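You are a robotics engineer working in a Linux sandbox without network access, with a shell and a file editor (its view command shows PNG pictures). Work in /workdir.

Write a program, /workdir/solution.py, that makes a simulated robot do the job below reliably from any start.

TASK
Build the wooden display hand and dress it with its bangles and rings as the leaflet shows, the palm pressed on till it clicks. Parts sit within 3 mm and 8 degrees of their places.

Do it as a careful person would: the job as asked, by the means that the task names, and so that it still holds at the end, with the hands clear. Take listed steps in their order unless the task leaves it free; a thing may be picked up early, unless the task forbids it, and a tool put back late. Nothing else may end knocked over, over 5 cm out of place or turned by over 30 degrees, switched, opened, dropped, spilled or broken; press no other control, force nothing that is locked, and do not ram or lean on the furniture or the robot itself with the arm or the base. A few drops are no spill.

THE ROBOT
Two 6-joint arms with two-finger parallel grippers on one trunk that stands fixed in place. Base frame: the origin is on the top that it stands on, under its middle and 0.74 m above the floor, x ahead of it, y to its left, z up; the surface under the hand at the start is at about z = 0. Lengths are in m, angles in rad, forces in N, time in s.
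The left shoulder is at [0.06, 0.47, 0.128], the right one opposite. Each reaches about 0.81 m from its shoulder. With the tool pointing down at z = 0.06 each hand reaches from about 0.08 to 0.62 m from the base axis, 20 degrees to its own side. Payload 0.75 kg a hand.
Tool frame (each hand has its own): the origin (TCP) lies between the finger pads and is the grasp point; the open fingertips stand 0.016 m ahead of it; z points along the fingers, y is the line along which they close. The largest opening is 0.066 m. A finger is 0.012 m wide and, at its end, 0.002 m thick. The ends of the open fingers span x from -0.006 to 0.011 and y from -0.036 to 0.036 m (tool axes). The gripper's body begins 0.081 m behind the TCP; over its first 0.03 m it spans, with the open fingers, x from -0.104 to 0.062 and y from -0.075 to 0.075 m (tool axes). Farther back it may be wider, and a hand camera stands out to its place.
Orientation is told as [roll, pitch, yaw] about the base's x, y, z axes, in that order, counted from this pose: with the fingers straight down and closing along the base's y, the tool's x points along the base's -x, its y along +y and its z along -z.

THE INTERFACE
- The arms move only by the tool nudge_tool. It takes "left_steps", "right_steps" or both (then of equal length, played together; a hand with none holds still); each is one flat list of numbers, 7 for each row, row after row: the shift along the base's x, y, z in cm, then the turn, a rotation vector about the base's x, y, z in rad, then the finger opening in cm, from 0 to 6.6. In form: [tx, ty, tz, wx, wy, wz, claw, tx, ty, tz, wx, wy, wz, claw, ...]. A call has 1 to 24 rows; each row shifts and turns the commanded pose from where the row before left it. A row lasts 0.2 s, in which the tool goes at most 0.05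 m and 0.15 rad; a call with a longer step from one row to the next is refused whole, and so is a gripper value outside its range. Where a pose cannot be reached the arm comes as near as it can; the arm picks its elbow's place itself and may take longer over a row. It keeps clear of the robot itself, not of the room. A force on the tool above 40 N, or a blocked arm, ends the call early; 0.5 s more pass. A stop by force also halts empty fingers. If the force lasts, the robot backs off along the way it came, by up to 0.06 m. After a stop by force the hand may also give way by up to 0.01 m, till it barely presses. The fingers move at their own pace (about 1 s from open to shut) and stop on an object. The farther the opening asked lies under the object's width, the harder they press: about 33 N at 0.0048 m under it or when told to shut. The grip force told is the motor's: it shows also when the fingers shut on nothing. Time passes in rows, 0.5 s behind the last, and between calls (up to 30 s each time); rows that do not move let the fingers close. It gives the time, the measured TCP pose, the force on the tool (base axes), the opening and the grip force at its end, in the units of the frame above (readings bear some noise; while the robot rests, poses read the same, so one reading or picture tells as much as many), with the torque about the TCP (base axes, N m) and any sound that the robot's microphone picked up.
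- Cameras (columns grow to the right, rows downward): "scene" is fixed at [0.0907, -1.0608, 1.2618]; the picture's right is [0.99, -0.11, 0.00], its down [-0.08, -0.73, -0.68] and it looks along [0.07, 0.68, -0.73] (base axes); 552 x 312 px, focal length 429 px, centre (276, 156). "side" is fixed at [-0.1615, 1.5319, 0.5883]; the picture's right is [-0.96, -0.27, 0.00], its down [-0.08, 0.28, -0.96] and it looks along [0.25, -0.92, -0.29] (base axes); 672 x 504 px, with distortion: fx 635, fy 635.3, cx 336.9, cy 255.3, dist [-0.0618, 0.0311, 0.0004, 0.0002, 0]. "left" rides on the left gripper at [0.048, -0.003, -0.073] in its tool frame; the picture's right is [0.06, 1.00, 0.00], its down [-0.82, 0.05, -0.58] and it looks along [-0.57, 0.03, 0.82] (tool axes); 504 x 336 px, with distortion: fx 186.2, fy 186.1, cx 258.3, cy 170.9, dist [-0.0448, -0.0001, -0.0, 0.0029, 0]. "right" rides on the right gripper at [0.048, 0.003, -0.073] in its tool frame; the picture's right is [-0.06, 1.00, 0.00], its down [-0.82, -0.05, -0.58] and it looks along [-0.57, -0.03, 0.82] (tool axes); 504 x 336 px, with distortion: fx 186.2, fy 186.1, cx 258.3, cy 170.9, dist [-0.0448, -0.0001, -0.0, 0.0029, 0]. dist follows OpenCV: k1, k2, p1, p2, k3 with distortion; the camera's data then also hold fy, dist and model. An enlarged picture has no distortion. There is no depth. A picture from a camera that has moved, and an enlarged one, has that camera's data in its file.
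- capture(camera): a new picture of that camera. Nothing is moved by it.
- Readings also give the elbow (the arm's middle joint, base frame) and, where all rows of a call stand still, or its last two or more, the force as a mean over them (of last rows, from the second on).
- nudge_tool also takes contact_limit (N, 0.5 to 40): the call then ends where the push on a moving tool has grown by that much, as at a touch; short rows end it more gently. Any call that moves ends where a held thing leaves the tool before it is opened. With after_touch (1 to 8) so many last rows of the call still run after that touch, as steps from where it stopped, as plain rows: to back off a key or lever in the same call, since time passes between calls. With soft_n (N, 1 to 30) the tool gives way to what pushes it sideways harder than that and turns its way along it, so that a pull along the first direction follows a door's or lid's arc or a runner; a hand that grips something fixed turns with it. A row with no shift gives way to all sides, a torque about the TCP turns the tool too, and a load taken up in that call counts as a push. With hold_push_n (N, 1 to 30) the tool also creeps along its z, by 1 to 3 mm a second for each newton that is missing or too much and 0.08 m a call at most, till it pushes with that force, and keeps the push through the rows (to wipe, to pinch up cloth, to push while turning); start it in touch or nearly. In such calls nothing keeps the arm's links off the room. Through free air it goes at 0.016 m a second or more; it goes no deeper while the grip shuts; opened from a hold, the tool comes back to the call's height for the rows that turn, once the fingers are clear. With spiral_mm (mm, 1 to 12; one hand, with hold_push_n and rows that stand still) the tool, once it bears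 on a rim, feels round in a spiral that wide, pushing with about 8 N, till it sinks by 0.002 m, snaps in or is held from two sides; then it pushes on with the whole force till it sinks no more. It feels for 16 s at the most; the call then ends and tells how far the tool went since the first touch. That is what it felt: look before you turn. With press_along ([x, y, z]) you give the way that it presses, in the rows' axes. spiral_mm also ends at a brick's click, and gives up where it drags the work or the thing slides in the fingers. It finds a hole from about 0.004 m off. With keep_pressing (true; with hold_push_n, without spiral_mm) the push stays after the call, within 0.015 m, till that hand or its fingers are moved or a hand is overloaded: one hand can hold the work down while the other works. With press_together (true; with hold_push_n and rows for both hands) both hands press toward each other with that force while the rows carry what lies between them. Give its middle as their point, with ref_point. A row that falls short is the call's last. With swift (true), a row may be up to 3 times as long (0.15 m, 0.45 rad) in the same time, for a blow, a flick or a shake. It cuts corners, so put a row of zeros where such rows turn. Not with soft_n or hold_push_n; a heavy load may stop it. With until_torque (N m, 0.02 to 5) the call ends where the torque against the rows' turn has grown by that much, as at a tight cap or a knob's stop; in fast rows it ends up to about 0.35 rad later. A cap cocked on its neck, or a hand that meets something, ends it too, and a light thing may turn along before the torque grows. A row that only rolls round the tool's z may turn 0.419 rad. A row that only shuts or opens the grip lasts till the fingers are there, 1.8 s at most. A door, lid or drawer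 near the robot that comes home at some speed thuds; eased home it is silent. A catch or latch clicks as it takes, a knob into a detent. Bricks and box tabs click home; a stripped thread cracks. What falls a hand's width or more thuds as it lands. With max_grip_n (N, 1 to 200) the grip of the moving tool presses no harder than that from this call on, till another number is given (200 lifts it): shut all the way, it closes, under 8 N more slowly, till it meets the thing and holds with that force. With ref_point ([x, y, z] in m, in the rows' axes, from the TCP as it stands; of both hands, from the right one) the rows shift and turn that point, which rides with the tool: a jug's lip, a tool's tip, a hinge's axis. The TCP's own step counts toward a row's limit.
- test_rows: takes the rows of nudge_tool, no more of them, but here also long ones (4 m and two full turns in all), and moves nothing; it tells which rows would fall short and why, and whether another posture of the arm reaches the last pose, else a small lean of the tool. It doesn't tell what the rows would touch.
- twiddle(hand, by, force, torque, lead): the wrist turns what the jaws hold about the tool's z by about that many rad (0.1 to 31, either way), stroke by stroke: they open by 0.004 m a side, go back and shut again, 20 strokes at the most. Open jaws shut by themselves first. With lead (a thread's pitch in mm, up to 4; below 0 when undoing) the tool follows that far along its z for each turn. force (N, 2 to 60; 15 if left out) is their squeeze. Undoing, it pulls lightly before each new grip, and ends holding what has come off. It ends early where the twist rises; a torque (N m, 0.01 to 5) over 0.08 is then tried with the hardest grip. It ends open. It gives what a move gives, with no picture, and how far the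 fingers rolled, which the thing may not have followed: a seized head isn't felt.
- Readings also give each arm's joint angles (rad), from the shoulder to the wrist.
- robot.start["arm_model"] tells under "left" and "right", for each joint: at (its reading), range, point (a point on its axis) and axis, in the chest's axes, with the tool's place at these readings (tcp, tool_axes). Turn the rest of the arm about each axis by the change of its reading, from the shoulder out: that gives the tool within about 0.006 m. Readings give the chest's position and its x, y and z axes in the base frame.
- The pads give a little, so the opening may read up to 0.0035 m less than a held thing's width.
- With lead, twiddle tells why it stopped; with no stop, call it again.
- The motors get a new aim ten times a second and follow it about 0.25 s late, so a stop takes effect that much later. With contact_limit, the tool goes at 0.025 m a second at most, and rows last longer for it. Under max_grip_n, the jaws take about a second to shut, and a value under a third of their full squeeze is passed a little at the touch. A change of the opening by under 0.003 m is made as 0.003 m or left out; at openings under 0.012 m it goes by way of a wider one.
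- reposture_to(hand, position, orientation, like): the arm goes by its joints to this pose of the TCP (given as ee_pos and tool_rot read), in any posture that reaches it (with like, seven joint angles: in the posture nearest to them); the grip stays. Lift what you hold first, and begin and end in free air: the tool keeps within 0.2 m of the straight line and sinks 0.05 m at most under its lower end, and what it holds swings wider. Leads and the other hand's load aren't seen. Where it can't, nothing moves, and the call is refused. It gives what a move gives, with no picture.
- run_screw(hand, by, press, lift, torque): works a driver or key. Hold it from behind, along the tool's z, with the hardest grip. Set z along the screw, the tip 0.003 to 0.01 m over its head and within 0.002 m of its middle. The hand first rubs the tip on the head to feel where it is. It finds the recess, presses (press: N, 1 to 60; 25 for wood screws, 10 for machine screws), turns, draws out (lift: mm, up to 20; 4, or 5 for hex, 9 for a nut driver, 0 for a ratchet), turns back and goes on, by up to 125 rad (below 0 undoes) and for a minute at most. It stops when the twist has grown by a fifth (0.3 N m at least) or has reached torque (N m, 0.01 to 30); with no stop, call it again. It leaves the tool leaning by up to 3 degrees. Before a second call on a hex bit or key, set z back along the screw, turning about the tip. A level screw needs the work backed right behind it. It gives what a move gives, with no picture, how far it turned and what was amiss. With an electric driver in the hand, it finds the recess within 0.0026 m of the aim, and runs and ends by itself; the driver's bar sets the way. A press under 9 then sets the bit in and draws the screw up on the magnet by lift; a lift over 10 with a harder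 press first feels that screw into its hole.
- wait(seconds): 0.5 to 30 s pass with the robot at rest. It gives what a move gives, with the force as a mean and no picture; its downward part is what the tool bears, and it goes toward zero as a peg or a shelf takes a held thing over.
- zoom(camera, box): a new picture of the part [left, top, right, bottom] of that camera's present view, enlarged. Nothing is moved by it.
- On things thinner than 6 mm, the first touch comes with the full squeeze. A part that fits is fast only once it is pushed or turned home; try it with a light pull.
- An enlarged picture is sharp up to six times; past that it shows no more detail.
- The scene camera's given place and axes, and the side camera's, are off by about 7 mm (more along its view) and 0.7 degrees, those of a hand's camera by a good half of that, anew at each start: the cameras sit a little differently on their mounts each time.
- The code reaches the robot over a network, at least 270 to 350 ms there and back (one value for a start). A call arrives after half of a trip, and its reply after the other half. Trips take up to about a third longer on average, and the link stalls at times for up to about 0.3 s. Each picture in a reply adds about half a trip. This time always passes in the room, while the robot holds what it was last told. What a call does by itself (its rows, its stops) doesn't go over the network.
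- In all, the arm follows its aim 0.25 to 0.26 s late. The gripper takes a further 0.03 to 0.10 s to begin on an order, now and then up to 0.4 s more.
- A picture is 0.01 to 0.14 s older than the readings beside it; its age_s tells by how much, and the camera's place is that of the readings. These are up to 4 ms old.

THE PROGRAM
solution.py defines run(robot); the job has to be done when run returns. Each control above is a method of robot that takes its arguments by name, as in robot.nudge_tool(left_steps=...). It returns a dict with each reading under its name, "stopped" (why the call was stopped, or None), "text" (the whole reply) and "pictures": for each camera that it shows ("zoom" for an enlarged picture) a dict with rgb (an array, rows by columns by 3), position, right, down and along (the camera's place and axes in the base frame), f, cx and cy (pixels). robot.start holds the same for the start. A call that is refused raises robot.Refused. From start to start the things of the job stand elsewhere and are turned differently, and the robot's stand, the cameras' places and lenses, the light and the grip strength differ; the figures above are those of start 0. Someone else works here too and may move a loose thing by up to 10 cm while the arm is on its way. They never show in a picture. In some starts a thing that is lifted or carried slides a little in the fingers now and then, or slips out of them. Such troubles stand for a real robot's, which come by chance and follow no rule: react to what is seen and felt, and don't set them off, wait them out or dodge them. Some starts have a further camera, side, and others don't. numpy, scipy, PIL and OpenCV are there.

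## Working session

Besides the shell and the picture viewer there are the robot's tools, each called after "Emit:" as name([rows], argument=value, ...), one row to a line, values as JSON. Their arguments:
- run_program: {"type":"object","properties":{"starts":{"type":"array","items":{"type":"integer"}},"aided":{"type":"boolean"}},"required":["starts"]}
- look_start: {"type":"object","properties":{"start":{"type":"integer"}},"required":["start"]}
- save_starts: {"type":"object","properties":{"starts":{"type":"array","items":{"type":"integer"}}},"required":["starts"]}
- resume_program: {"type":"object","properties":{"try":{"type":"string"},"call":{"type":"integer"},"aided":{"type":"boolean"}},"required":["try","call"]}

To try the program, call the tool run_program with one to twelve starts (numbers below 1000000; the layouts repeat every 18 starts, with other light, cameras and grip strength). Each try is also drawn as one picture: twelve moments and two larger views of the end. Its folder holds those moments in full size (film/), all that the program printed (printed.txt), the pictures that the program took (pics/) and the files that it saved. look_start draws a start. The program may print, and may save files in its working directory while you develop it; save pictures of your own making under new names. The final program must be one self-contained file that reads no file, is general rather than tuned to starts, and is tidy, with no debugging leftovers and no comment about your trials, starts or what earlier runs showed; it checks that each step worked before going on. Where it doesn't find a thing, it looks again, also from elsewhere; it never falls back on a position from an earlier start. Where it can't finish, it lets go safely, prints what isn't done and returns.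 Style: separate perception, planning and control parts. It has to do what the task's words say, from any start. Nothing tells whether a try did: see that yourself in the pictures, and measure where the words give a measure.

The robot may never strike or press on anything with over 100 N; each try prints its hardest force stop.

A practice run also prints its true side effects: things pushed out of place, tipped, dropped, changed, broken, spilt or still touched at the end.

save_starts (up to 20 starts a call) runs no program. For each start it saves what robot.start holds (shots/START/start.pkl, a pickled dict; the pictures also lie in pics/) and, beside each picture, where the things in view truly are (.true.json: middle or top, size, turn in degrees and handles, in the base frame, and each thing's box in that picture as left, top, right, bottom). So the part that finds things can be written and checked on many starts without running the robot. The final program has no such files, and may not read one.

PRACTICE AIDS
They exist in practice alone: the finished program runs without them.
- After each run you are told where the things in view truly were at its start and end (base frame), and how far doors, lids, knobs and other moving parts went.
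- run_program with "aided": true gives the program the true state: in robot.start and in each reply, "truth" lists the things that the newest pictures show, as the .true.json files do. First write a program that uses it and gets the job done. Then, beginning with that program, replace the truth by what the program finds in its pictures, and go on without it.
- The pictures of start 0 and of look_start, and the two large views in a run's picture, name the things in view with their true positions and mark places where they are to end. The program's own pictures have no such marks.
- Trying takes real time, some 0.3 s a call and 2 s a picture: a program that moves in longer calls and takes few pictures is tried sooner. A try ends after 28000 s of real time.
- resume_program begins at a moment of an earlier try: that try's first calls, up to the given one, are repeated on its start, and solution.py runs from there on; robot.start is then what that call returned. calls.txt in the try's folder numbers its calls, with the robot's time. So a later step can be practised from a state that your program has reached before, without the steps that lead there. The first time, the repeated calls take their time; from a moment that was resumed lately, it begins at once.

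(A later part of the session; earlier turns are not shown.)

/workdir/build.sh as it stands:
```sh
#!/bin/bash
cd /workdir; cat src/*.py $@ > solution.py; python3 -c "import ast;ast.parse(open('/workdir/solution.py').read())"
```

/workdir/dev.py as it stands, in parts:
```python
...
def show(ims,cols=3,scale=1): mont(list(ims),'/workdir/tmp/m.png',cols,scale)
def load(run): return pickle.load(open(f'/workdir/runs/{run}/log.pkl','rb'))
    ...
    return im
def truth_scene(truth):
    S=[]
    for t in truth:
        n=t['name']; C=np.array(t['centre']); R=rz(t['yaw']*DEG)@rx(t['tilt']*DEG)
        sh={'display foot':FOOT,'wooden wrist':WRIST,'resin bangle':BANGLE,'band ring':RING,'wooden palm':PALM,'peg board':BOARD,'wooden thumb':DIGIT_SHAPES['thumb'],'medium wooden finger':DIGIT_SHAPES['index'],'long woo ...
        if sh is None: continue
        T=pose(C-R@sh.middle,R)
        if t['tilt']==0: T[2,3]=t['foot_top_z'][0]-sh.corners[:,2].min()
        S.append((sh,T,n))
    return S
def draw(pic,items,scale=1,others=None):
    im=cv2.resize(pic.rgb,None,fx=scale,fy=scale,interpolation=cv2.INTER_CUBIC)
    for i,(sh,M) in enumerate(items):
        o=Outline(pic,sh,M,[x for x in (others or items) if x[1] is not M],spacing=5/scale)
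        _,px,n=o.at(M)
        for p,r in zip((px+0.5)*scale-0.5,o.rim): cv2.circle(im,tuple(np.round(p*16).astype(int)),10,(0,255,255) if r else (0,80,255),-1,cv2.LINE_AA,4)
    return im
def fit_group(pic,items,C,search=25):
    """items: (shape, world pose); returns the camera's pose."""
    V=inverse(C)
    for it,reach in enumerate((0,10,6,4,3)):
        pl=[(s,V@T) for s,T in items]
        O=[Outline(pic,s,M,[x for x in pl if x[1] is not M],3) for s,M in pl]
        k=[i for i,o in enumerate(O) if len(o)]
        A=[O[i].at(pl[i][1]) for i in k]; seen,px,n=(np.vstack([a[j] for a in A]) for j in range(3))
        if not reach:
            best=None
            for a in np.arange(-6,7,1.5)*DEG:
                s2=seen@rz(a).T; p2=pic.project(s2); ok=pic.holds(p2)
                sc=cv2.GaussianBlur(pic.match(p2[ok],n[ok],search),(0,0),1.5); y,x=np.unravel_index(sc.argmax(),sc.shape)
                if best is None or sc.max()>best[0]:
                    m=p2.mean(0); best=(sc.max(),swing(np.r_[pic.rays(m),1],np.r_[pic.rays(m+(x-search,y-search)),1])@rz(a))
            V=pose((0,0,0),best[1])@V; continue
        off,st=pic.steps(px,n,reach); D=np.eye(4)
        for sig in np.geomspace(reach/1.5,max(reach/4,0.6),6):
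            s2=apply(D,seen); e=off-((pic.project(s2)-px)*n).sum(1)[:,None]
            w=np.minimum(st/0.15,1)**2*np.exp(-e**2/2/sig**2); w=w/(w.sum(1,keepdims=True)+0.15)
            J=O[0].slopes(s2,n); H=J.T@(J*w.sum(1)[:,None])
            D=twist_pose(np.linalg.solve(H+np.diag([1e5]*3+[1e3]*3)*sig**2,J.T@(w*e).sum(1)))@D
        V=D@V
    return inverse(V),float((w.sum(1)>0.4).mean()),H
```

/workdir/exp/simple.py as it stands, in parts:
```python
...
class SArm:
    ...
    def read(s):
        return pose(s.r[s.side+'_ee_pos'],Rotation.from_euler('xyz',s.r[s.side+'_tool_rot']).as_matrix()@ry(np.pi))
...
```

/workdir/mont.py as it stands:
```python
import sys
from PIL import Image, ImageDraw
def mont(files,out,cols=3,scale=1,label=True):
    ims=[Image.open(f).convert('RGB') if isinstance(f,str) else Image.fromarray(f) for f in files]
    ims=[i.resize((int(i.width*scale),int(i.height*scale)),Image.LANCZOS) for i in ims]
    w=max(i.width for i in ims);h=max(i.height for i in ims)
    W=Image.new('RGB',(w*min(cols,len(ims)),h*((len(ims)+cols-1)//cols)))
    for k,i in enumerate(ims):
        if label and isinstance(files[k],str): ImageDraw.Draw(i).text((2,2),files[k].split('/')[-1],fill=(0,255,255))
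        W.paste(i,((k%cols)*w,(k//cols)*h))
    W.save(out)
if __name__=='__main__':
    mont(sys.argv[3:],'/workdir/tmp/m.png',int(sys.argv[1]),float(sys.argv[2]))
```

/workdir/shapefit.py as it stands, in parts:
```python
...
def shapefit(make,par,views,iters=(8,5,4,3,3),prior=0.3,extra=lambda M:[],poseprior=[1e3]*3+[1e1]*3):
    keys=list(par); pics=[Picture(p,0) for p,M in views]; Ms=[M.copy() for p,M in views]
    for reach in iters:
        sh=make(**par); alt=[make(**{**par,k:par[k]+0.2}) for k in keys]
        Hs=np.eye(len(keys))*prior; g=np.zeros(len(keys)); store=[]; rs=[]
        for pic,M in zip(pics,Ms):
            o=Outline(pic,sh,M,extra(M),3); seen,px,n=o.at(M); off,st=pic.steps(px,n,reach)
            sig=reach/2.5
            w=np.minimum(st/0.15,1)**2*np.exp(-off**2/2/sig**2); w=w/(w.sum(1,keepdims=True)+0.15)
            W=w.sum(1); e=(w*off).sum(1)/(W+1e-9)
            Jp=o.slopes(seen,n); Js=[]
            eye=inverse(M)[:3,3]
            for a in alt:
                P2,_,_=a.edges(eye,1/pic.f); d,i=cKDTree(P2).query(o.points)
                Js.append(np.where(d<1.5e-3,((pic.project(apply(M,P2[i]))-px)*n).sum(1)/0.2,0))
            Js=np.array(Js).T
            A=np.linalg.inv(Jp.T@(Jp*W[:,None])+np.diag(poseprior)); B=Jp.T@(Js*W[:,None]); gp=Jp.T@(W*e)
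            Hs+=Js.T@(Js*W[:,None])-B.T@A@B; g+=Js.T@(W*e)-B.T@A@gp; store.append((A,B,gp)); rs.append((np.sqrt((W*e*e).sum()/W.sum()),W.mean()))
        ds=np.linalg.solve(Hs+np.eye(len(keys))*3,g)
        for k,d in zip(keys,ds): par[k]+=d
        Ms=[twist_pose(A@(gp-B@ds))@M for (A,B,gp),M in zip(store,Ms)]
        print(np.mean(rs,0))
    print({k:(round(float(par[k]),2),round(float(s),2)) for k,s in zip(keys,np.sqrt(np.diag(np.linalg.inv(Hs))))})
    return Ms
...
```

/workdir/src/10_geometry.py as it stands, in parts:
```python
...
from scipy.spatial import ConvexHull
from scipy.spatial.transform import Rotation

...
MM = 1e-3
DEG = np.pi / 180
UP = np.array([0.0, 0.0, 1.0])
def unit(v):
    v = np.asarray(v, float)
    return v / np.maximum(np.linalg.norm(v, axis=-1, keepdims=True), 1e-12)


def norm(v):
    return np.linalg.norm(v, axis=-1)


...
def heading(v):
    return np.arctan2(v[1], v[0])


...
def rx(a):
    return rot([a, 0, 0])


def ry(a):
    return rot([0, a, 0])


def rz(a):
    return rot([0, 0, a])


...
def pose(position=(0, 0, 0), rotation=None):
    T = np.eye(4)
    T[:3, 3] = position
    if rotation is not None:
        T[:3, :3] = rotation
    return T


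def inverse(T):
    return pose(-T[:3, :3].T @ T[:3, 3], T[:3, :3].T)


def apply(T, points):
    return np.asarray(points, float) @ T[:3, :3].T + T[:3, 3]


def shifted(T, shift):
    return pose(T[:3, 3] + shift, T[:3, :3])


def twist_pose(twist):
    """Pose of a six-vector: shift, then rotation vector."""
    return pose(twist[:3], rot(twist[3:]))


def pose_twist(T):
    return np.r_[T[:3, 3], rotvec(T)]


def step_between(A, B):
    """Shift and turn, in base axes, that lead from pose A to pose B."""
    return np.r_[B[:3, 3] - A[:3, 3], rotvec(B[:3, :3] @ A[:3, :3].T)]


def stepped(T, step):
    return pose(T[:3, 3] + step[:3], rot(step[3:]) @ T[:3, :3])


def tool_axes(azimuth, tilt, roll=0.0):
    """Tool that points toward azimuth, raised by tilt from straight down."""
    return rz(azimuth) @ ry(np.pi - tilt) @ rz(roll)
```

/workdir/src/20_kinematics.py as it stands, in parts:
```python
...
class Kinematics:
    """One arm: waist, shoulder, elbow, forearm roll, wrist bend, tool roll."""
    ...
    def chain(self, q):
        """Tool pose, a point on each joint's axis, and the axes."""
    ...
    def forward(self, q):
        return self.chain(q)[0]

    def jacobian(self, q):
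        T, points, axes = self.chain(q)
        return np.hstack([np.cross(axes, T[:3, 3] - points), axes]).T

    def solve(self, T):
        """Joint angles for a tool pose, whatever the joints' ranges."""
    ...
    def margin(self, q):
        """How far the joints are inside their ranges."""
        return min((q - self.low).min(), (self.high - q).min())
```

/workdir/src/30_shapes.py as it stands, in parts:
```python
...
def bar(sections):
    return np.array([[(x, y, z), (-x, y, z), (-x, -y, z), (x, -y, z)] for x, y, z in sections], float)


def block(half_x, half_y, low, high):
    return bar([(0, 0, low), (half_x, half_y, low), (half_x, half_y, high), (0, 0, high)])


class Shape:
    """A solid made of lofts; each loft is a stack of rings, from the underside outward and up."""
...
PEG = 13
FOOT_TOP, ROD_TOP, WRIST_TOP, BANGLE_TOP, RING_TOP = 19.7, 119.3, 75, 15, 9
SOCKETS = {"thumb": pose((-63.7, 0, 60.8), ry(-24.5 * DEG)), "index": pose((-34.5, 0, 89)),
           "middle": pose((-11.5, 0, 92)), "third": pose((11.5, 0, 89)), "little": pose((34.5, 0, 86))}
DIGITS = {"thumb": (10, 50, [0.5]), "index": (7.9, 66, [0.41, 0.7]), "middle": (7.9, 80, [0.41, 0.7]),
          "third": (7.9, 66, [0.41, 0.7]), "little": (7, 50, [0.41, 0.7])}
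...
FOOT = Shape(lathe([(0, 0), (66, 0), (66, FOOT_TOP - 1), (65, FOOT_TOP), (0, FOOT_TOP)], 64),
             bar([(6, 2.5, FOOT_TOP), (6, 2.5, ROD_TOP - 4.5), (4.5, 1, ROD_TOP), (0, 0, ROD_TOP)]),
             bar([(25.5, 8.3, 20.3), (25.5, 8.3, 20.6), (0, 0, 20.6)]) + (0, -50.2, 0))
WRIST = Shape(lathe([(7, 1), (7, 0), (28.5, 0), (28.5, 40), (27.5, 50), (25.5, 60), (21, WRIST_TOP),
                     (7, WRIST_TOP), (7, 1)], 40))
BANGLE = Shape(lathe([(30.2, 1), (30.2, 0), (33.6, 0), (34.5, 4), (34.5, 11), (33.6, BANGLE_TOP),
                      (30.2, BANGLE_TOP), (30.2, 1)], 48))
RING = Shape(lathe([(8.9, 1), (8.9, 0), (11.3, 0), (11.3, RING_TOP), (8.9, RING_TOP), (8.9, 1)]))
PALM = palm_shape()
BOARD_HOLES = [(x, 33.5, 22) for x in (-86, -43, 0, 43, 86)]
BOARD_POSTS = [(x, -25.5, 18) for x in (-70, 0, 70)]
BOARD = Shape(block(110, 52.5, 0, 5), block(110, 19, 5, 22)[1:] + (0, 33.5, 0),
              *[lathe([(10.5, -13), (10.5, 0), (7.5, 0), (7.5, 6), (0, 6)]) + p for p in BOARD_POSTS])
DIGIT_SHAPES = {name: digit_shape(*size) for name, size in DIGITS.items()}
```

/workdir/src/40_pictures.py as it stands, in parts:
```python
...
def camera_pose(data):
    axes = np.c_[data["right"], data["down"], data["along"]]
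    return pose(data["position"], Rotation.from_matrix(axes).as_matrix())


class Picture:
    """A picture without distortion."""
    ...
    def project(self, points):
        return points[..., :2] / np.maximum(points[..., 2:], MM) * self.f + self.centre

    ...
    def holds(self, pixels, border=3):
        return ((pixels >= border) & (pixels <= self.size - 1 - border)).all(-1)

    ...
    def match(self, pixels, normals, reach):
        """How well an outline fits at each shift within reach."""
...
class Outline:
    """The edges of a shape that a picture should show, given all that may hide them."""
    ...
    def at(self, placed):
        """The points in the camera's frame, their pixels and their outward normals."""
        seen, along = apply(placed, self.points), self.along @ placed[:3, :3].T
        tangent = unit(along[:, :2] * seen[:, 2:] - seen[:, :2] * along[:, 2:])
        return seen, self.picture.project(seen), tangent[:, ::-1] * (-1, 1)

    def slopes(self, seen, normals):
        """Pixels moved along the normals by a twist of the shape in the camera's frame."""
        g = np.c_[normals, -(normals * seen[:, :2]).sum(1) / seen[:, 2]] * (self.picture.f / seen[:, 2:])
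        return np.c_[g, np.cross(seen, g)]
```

View /workdir/tmp/m.png

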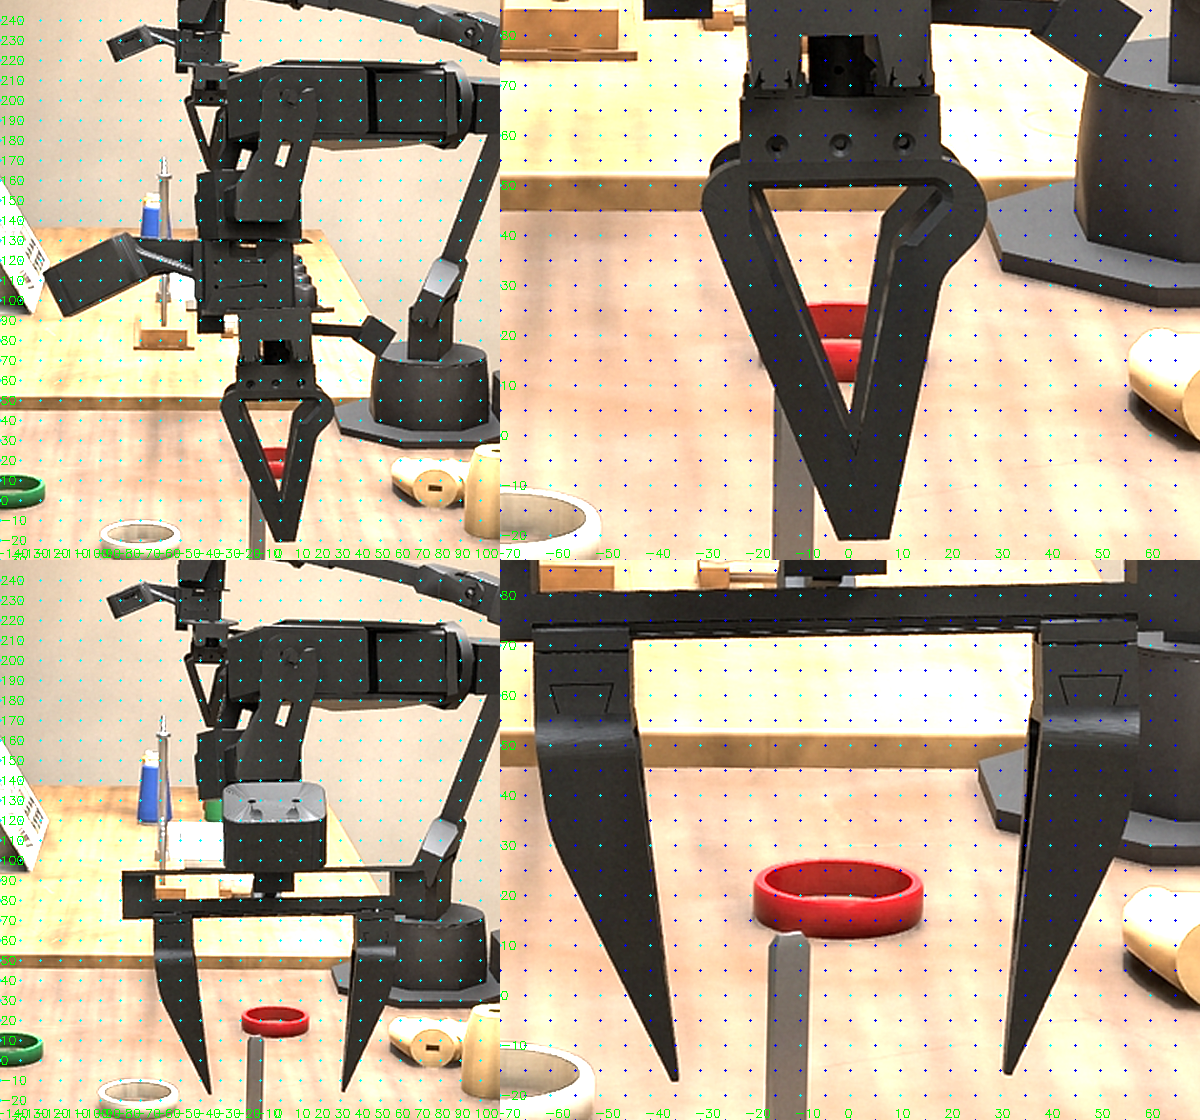

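```bash
cd /workdir
python3 - <<'E'
from dev import *
log=load('006_start4'); kin=Kinematics(log[0]['start']['arm_model']['left'],np.array([0,0,.128]))
ref=None
for e in log:
    if e.get('tri')==0 and e['kind']=='move':
        r=e['r']; q=np.array(r['left_joint angles'])[kin.used]*kin.sign; qc=kin.solve(e['cmd'])
        T=pose(r['left_ee_pos'],Rotation.from_euler('xyz',r['left_tool_rot']).as_matrix()@ry(np.pi))
        if ref is None: ref=q,qc
        J=kin.jacobian(q)
        print('%2d'%round((qc-ref[1])[0]/3e-3),((q-ref[0])*1e3).round(0),(step_between(T,e['cmd'])*1e3).round(1),(step_between(kin.forward(q),T)*1e3).round(1)[:3],(-J[:3,:3].T@r['left_contact_force']).round(1))
E
```

```text
 0 [0. 0. 0. 0. 0. 0.] [  1.5  -2.3   6.  -12.7  -6.2  -7.4] [0.2 0.1 0.2] [-0.2 -0.5 -2.7]
 1 [ 0.  0. -1.  3.  2.  9.] [ 2.9 -0.8  5.6 -6.1 -5.2 -3.3] [ 0.2 -0.3  0. ] [-0.2 -1.  -3.1]
 2 [ 6.  2. -3.  7.  4. 21.] [ 2.7 -0.8  5.3 -2.5 -5.  -0. ] [-0.5 -0.2  0.3] [ 0.1 -0.6 -2.8]
 3 [ 7.  7. -8. 14. 12. 24.] [ 2.4 -0.5  5.6 -5.5 -5.4 -4.7] [ 0.1 -0.2  0.2] [-0.  -0.7 -3.3]
 4 [  9.  10. -14.  21.  23.  35.] [ 2.8 -0.7  5.1 -8.5 -5.7 -0.3] [ 0.2 -0.2 -0.3] [ 0.3 -1.2 -3.8]
 5 [ 13.  14. -17.  28.  30.  40.] [  2.5  -1.    5.2 -10.4  -7.6  -4.9] [-0.  -0.2 -0.1] [-0.  -0.6 -3.1]
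 6 [ 16.  15. -19.  29.  32.  52.] [ 2.5 -0.5  4.7 -2.3 -6.4 -0.5] [ 0.6  0.2 -0. ] [ 0.3 -1.1 -3.2]
 5 [ 18.  15. -21.  29.  32.  45.] [ 0.4 -1.8  4.7 -9.8 -4.8 -2.8] [ 0.1 -0.2 -0.4] [ 0.1  0.4 -0.4]
 4 [ 14.  15. -21.  21.  25.  40.] [ 0.7 -0.8  4.8 -9.1 -8.5  1.6] [-0.1  0.  -0.2] [0.  0.5 0.8]
 3 [  9.  15. -21.  22.  23.  28.] [  0.   -1.    5.6 -14.6  -4.2  -4.6] [-0.1 -0.  -0.7] [-0.1  0.8  1. ]
 2 [  9.  15. -21.  12.  16.  26.] [ -0.6  -0.4   6.1 -14.4  -6.8   2. ] [-0.3  0.1 -0.9] [-0.7  0.2  0.9]
 1 [  4.  17. -17.  10.   7.  14.] [ -1.4   0.3   7.3 -15.8  -3.2  -2.2] [-0.   0.1  0.1] [0.  0.7 2.2]
 0 [  4.  15. -15.   0.   4.  12.] [ -1.4   0.4   7.9 -16.9  -8.9   3.6] [-0.2 -0.4 -0.4] [-0.2  1.3  2.7]
-1 [ -1.  15. -14.  -4.  -1.   0.] [ -1.7   0.7   8.8 -20.5  -8.9  -0.5] [ 0.1 -0.2 -0.7] [-0.3  1.   2.8]
-2 [ -5.  15.  -7.  -9. -14.  -5.] [ -2.2   1.3  10.8 -21.8  -8.6   2.5] [ 0.3  0.1 -0.3] [-0.2  1.   3.4]
-3 [ -8.  15.  -5. -14. -17. -17.] [ -2.3   1.3  11.5 -23.9  -8.7   0.5] [ 0.3 -0.1 -0.1] [-0.   0.3  2.7]
-4 [-12.  15.  -1. -21. -22. -30.] [ -1.8   1.5  12.6 -27.2 -12.1  -5.4] [ 0.4 -0.   0.2] [-0.1  0.3  2.6]
-5 [-14.  14.  -1. -26. -24. -33.] [ -1.6   1.2  12.8 -30.9 -13.    0.7] [-0.3 -0.1 -0.1] [-0.1 -0.2  2.1]
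-6 [-15.  14.   0. -35. -31. -44.] [ -2.    1.9  13.4 -28.9 -15.   -4. ] [-0.5 -0.1 -0.1] [-0.3  0.4  3.3]
-5 [-15.  12.   4. -33. -31. -37.] [ -0.2   2.5  13.3 -23.  -17.3  -1.2] [-0.3 -0.3  0.1] [ 0.1 -0.7  1.2]
-4 [-14.  10.   4. -28. -31. -24.] [  0.    2.8  13.  -18.3 -14.3   1.6] [ 0.3  0.1 -0.6] [-0.   0.2  2.6]
-3 [-12.  10.   4. -21. -24. -24.] [  1.    2.   12.6 -19.9 -14.5  -2.5] [-0.   0.1 -0.5] [ 0.6 -1.3 -0.9]
-2 [-10.  10.   2. -14. -15. -12.] [  1.3   1.   11.3 -20.9 -11.6   0.5] [ 0.4  0.3 -0.1] [-0.1 -1.3 -1.3]
-1 [ -7.  10.   2.  -7. -12. -10.] [  1.6   0.7  10.8 -17.7  -9.5  -4.5] [0.1 0.2 0.1] [ 0.4 -1.6 -2.2]
 0 [-5. 10.  0.  0. -8. -2.] [  1.9   1.1  10.2 -14.4  -7.2  -2.4] [ 0.  -0.1 -0.1] [ 0.4 -1.2 -2.4]
 1 [ 0. 10. -7.  1.  5. 14.] [  2.5  -0.1   7.9 -12.5 -11.8   1.7] [ 0.1  0.5 -0.2] [-0.  -1.4 -3.3]
 2 [ 2. 10. -8. 14.  7. 16.] [  1.9   0.1   7.1 -11.1  -4.7  -3. ] [-0.2 -0.1  0. ] [ 0.1 -1.  -3. ]
 3 [ 6. 10. -8. 15. 11. 28.] [ 2.2  0.2  6.5 -6.1 -4.6  1.3] [ 0.2 -0.4  0.4] [ 0.1 -1.1 -2.6]
 4 [ 11.  10. -12.  21.  16.  33.] [ 2.1 -0.3  5.7 -4.3 -3.  -4.3] [-0.3 -0.2 -0.3] [ 0.1 -1.2 -3.8]
 5 [ 11.  12. -14.  28.  25.  44.] [ 3.  -0.7  5.1 -5.4 -4.3  2.1] [-0.   0.1  0.2] [ 0.1 -1.1 -3.4]
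 6 [ 13.  17. -19.  33.  33.  47.] [ 3.2 -0.   5.8 -7.2 -6.  -2.4] [ 0.2 -0.1 -0.4] [ 0.3 -1.5 -3.8]
```

```bash
cd /workdir; cat > t4.py <<'E'
from shapefit import *
def jaws(hw,sa,sb,gap,toe,t0,ts,w=66,x0=3.75,zb=-30):
    L=[]
    for s in (1,-1):
        R=[]
        for z in (zb,16):
            d=16-z; a,b=x0-hw-sa*d,x0+hw+sb*d; yi=w/2+gap+toe*d; yo=yi+t0+ts*d
            R.append(bar([((b-a)/2,(yo-yi)/2,z)])[0]+((a+b)/2,s*(yi+yo)/2,0))
        L.append(np.array([R[0],R[1],R[1]*0+R[1].mean(0)]))
    return Shape(*L)
mk=lambda hw,sa,sb,gap,toe,t0,ts: jaws(hw,sa/46,sb/46,gap,toe/46,t0,ts/46)
par=dict(hw=4,sa=.41*46,sb=.21*46,gap=0,toe=.1*46,t0=1.5,ts=.36*46)
views=[];N=[]
for s in range(18):
    st=pickle.load(open(f'shots/{s}/start.pkl','rb'))
    for side in('left','right'):
        p=st['pictures'][side]; T=pose(st[side+'_ee_pos'],Rotation.from_euler('xyz',st[side+'_tool_rot']).as_matrix()@ry(np.pi))
        C,sc,H=fit_group(Picture(p,0),[(mk(**par),T)],camera_pose(p),20)
        if sc>0.6: views.append((p,inverse(C)@T)); N.append(inverse(camera_pose(p))@T)
n=len(views);print(n)
for run,idx in (('006_start4',(1,3,5)),('005_start8',(2,)),('005_start16',(2,))):
    P=[e for e in load(run) if e['kind']=='pic']
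    for i in idx:
        e=P[i]; C,sc,H=fit_group(Picture(e['pic'],0),[(mk(**par),e['T'])],camera_pose(e['pic']),50); print(sc)
        views+=[(e['pic'],inverse(C)@e['T'])]*4
Ms=shapefit(mk,par,views,(5,4,3,3,3))
D=np.array([pose_twist(inverse(a)@b) for a,b in zip(N,Ms)])*([1e3]*3+[1/DEG]*3)
print(np.median(D,0),D.mean(0),D.std(0))
show([draw(Picture(views[i][0],0),[(mk(**par),Ms[i])],1.3) for i in (0,-1)],2)
E
python3 t4.py
```

```text
36
0.8623853211009175
0.9543726235741445
0.8494208494208494
0.8479087452471483
0.8301158301158301
[0.887 0.799]
[0.555 0.804]
[0.448 0.791]
[0.422 0.792]
[0.417 0.791]
{'hw': (5.37, 0.04), 'sa': (17.61, 0.09), 'sb': (8.39, 0.05), 'gap': (1.47, 0.26), 'toe': (5.03, 0.04), 't0': (0.66, 0.06), 'ts': (17.7, 0.07)}
[-1.261  0.389  4.804  0.057  0.146  0.056] [-1.488  0.054  4.466 -0.002  0.144  0.037] [3.119 2.7   3.539 0.353 0.25  0.358]
```

View /workdir/tmp/m.png

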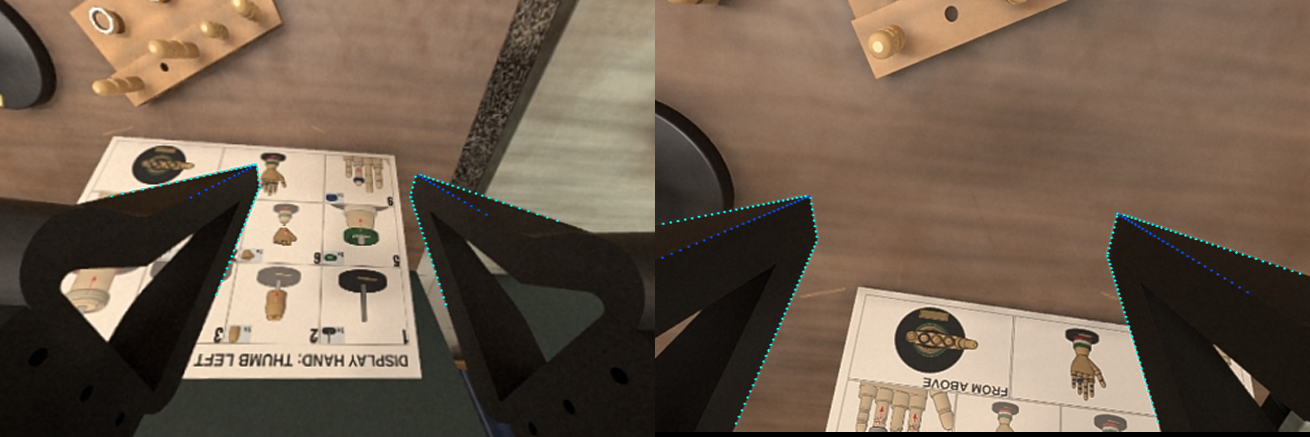

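```bash
cd /workdir; cat > t5.py <<'E'
from shapefit import *
exec(open('t4.py').read().split('mk=')[0])
P=[e for e in load('006_start4') if e['kind']=='pic']
ims=[]
for hw,gap in ((4,0),(5.1,0)):
  for i in (5,7,9,1):
    e=P[i]; w=e['r']['left_opening']*1e3; sh=jaws(hw,.40,.195,gap,.1,1.3,.37,w); pic=Picture(e['pic'],0)
    C,sc,H=fit_group(pic,[(sh,e['T'])],camera_pose(e['pic']),50)
    print(hw,w,round(sc,2),pose_twist(inverse(e['T'])@camera_pose(e['pic'])@inverse(C)@e['T'])*([1e3]*3+[1/DEG]*3))
    M=inverse(C)@e['T']; u,v=(pic.project(apply(M,[.004,-w/2e3,.012]))*4).astype(int)
    ims.append(draw(pic,[(sh,M)],4)[v-130:v+170,u-170:u+130])
show(ims,4)
E
python3 t5.py
```

```text
4 66.0 0.9 [ 0.184 -4.557  6.29  -0.326 -0.173  0.055]
4 39.9 0.88 [-0.022 -4.74   5.91  -0.103  0.085  0.065]
4 20.1 0.96 [-0.298 -4.591  7.46  -0.148  0.215 -0.076]
4 66.0 0.88 [ 0.464  9.845  3.262  0.176 -0.55   1.165]
5.1 66.0 0.85 [ 0.155 -4.762  2.865 -0.279  0.2   -0.085]
5.1 39.9 0.87 [ 0.092 -4.756  2.359 -0.024  0.27   0.049]
5.1 20.1 0.96 [ 0.213 -4.554  3.073 -0.091  0.319 -0.025]
5.1 66.0 0.98 [ -0.177 -13.967   3.459  -0.79   -0.469   0.944]
```

View /workdir/tmp/m.png

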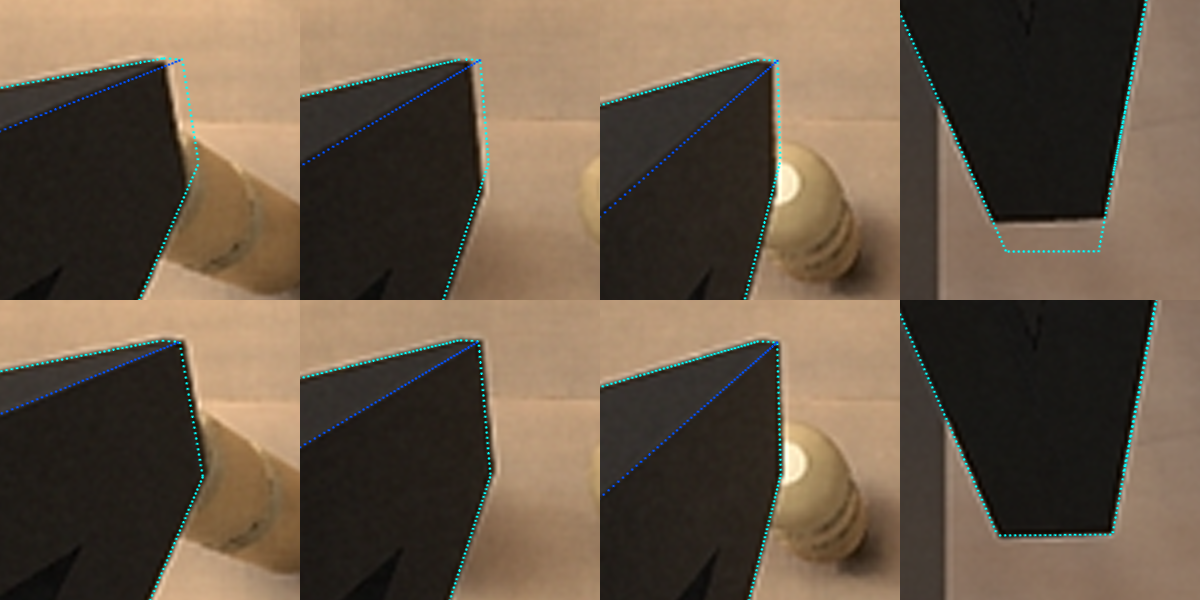

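```bash
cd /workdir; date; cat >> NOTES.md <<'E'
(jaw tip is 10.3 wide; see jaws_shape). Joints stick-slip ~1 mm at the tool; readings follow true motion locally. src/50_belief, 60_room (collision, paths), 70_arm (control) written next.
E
cat >> src/30_shapes.py <<'E'
JAW_TIP, JAW_X = 16, 4.1


def jaw_section(back):
    """Least and greatest x, inner face and thickness of a jaw, this far behind its tip."""
    return (max(JAW_X - 5.2 - 0.4 * back, -28), JAW_X + 5.2 + 0.195 * back + max(back - 52, 0) * 0.4,
            0.1 * back - 0.1, min(1.3 + 0.37 * back, 19))


def jaws_shape(opening, backs):
    lofts = []
    for side in (1, -1):
        rings = []
        for back in backs:
            low, high, inner, thick = jaw_section(back)
            middle = ((low + high) / 2, side * (opening / MM / 2 + inner + thick / 2), 0)
            rings.append(bar([((high - low) / 2, thick / 2, JAW_TIP - back)])[0] + middle)
        lofts.append(np.array(rings + [np.tile(rings[-1].mean(0), (4, 1))]))
    return Shape(*lofts)


GRIPPER_BODY = Shape(block(22, 76, -100, -76), block(32, 28, -220, -100) - (10, 0, 0),
                     block(38, 26, -138, -95) - (78, 0, 0), block(20, 12, -96, -74) + (40, 0, 0))


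E
python3 - <<'E'
s=open('/workdir/src/30_shapes.py').read().replace("DIGITS.items()}\n\n\nJAW_TIP","DIGITS.items()}\nJAW_TIP")
open('/workdir/src/30_shapes.py','w').write(s)
s=open('/workdir/src/40_pictures.py').read()
s=s[:s.index("    def slopes")]+'''    def slopes(self, placed, seen, normals):
        """Pixels moved along the normals by a twist of the shape in its own frame."""
        g = np.c_[normals, -(normals * seen[:, :2]).sum(1) / seen[:, 2]] * (self.picture.f / seen[:, 2:])
        g = g @ placed[:3, :3]
        return np.c_[g, np.cross(self.points, g)]


class Fit:
    """A shape laid on a picture's edges, starting from an expected pose and its covariance."""

    def __init__(self, picture, shape, expected, cov, others=()):
        self.picture, self.shape, self.others = picture, shape, others
        self.expected, self.cov = expected, cov + np.eye(6) * 1e-10
        self.twist, self.placed = np.zeros(6), expected
        self.support = self.share = 0.0
        self.scale = picture.f / max(apply(expected, shape.middle)[2], 0.03)
        self.spacing = float(np.clip(shape.radius * self.scale / 22, 1.5, 6))
        if self.trace() and self.shift() and all(self.refine(reach) for reach in (8, 4, 3)):
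            self.judge()

    def trace(self):
        self.outline = Outline(self.picture, self.shape, self.placed, self.others, self.spacing)
        self.share = self.outline.share
        return len(self.outline) >= 12

    def solve(self, slopes, offsets, weights, blur):
        """One Gauss-Newton step. Neighbouring points err alike, and all edges may lie a little wide."""
        weights = weights * min(1, 25 / len(weights)) / (blur ** 2 + (0.12 * MM * self.scale) ** 2)
        weighted = slopes * weights[:, None]
        wide, total = weighted.sum(0), weights.sum() + 1 / 0.35 ** 2
        self.information = weighted.T @ slopes - np.outer(wide, wide) / total
        pull = weighted.T @ offsets - wide * (weights @ offsets) / total
        twist = self.cov @ np.linalg.solve(np.eye(6) + self.information @ self.cov,
                                           pull + self.information @ self.twist)
        self.pull = pull - self.information @ (twist - self.twist)
        self.twist, self.placed = twist, self.expected @ twist_pose(twist)

    def shift(self):
        """Slide the whole outline to where it fits best."""
        seen, pixels, normals = self.outline.at(self.placed)
        sway = np.array([self.outline.slopes(self.placed, seen, np.tile(axis, (len(seen), 1))).mean(0)
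                         for axis in np.eye(2)])
        spread = sway @ self.cov @ sway.T + np.eye(2)
        reach = int(min(4 * np.sqrt(spread.diagonal().max()) + 2, 90))
        grid = np.stack(np.meshgrid(*[np.arange(-reach, reach + 1)] * 2), -1)
        score = cv2.GaussianBlur(self.picture.match(pixels, normals, reach), (0, 0), 1 + reach / 40)
        score *= 1 / (1 + 0.04 * (grid @ np.linalg.inv(spread) * grid).sum(-1))
        best = grid.reshape(-1, 2)[score.argmax()]
        self.solve(self.outline.slopes(self.placed, seen, normals), normals @ best, np.ones(len(seen)), 3.0)
        return True

    def refine(self, reach):
        if not self.trace():
            return False
        _, start, normals = self.outline.at(self.placed)
        offsets, strength = self.picture.steps(start, normals, reach)
        for width in np.geomspace(reach / 1.5, reach / 3.5, 4):
            seen, pixels, _ = self.outline.at(self.placed)
            gaps = offsets - ((pixels - start) * normals).sum(1)[:, None]
            odds = np.minimum(strength / 0.15, 1) ** 2 * np.exp(-0.5 * (gaps / width) ** 2)
            self.weights = odds.sum(1) / (odds.sum(1) + 0.12)
            self.solve(self.outline.slopes(self.placed, seen, normals),
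                       (odds * gaps).sum(1) / (odds.sum(1) + 1e-12), self.weights, width / 2)
        return True

    def judge(self):
        """Support is the share of the silhouette that lies on edges; surprise is in standard deviations."""
        rim = self.outline.rim
        self.support = float((self.weights[rim] > 0.4).mean()) if rim.any() else 0.0
        self.surprise = float(np.sqrt(self.twist @ np.linalg.solve(self.cov, self.twist)))


'''
open('/workdir/src/40_pictures.py','w').write(s)
s=open('/workdir/dev.py').read().replace("J=O[0].slopes(s2,n)","J=cslopes(pic,s2,n)")+'''
def cslopes(pic,seen,normals):
    g=np.c_[normals,-(normals*seen[:,:2]).sum(1)/seen[:,2]]*(pic.f/seen[:,2:]); return np.c_[g,np.cross(seen,g)]
'''
open('/workdir/dev.py','w').write(s)
s=open('/workdir/shapefit.py').read().replace("o.slopes(seen,n)","cslopes(pic,seen,n)");open('/workdir/shapefit.py','w').write(s)
E
cat > src/35_kit.py <<'E'
class Solid:
    """A block with rounded upright edges, or its wall alone, for telling what the arms would touch."""

    def __init__(self, half_x, half_y, low, high, corner=0.0, wall=None, at=np.eye(4)):
        self.local = pose(apply(at, (0, 0, (low + high) / 2)) * MM, at[:3, :3])
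        self.sizes = np.array([half_x - corner, half_y - corner, (high - low) / 2, corner, wall or 1e4]) * MM


def drum(radius, low, high, wall=None, at=np.eye(4)):
    return Solid(radius, radius, low, high, radius, wall, at)


class Part:
    def __init__(self, shape, colour, solids):
        self.shape, self.colour, self.solids = shape, colour, solids
        hull = shape.corners[ConvexHull(shape.corners).vertices]
        self.skin = hull[np.unique((hull / 0.009).round(), axis=0, return_index=True)[1]]


BANGLES = ("red bangle", "white bangle", "green bangle")
FINGERS = ("index", "middle", "third", "little")
RINGS = (("gold ring", "index", 0), ("silver ring", "third", 0), ("blue ring", "third", 1))
KIT = {"foot": Part(FOOT, "black", [drum(66, 0, FOOT_TOP), Solid(6, 2.5, 0, ROD_TOP)]),
       "wrist": Part(WRIST, "wood", [drum(28.5, 0, 58), drum(23, 0, WRIST_TOP)]),
       "palm": Part(PALM, "wood", [Solid(33, 18, 0, 26, 18), Solid(46, 14, 26, 72, 14),
                                   Solid(20, 13, 20, 48, 13, at=pose((-45, 0, 0))),
                                   *[drum(11.5, -20, 0, at=T) for T in SOCKETS.values()]]),
       "board": Part(BOARD, "wood", [Solid(110, 52.5, 0, 5), Solid(110, 19, 0, 22, at=pose((0, 33.5, 0))),
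                                     *[drum(10.5, -18, 0, at=pose(p)) for p in BOARD_POSTS]]),
       "leaflet": Part(LEAFLET, "white", [Solid(210, 3, 0, 297, at=LEAFLET_FACE), Solid(210, 97, 0, 4),
                                          Solid(130, 45, 0, 190, at=pose((0, 50, 0)))]),
       "case": Part(CASE, "white", [Solid(84, 60, 0, 70)]),
       **{name: Part(BANGLE, name.split()[0], [drum(34.5, 0, BANGLE_TOP, 4.3)]) for name in BANGLES},
       **{name: Part(RING, name.split()[0], [drum(11.3, 0, RING_TOP)]) for name, _, _ in RINGS},
       **{name: Part(DIGIT_SHAPES[name], "wood", [drum(size[0], 0, size[1]), drum(4, -PEG, 0)])
          for name, size in DIGITS.items()}}


E
python3 - <<'E'
s=open('/workdir/src/30_shapes.py').read().replace("DIGIT_SHAPES =","""LEAFLET_FACE = pose((0, -95, 0), rx(-27 * DEG))
LEAFLET = Shape(apply(LEAFLET_FACE, block(210, 1, 0, 297)))
CASE = Shape(block(80, 55, 35, 70))
DIGIT_SHAPES =""")
open('/workdir/src/30_shapes.py','w').write(s)
E
cat > src/50_belief.py <<'E'
# ======================================================================================
# Perception: what is believed about the arms, the cameras and the things
# ======================================================================================


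def spread(shift, turn):
    """Standard deviations of a twist, from mm and degrees (one value, or one for each axis)."""
    return np.r_[np.broadcast_to(shift, 3) * MM, np.broadcast_to(turn, 3) * DEG]


def adjoint(T):
    R = T[:3, :3]
    return np.block([[R, np.cross(T[:3, 3], R.T).T], [np.zeros((3, 3)), R]])


class Belief:
    """A Kalman filter over the joints' errors and a tree of poses that hangs on the table and the hands."""

    OFFSET = np.array([1, 1, 1, 3, 3, 2]) * DEG
    GIVE = np.array([0, 2, 3, 15, 15, 0]) * 1e-3
    SLACK = np.array([2, 2.5, 3, 6, 6, 4]) * 1e-3

    def __init__(self, arms):
        self.arms = arms
        self.cov = np.zeros((0, 0))
        self.spans, self.parents, self.locals = {}, {}, {}
        self.errors = {side: np.zeros(18) for side in arms}
        self.joints = {side: arm.joints for side, arm in arms.items()}
        for side in arms:
            self.grow(side, np.r_[self.OFFSET, self.GIVE, self.SLACK])

    def __contains__(self, name):
        return name in self.locals

    def grow(self, name, deviations):
        n = len(self.cov)
        self.spans[name] = span = slice(n, n + len(deviations))
        self.cov = np.pad(self.cov, (0, len(deviations)))
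        self.cov[span, span] = np.diag(deviations ** 2)

    def things(self):
        return [name for name in self.locals if name in KIT]

    def root(self, name):
        """The hand that a thing hangs on, or None."""
        while name in self.locals:
            name = self.parents[name]
        return name

    def put(self, name, parent, local, deviations, pivot=None):
        """Believe a pose afresh. The deviations are along the parent's axes."""
        if name not in self.spans:
            self.grow(name, np.zeros(6))
        self.cov[self.spans[name]] = 0
        self.cov[:, self.spans[name]] = 0
        self.parents[name], self.locals[name] = parent, local
        self.loosen(name, deviations, pivot)

    def loosen(self, name, deviations, pivot=None):
        """The thing may have moved this much, turning about a point of its parent."""
        local, span = self.locals[name], self.spans[name]
        A = adjoint(inverse(local) @ pose(local[:3, 3] if pivot is None else pivot))
        self.cov[span, span] += A @ np.diag(deviations ** 2) @ A.T

    def hang(self, name, parent, deviations, pivot=None):
        self.put(name, parent, self.between(parent, name), deviations, pivot)

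    def forget(self, name):
        self.locals.pop(name, None)

    def error_map(self, side, joints):
        """Joint errors are an offset, a bend under the arm's weight and slack that changes with the posture."""
        T, points, axes = self.arms[side].kin.chain(joints)
        weights = ((8, points[1:3].mean(0), 2), (7.5, points[2:4].mean(0), 4), (6.5, points[3] + T[:3, 2] * 0.075, 6))
        load = sum(force * (np.cross(UP, at - points) * axes).sum(1) * (np.arange(6) < n) for force, at, n in weights)
        return np.hstack([np.eye(6), np.diag(load), np.eye(6)])

    def joint_error(self, side, joints):
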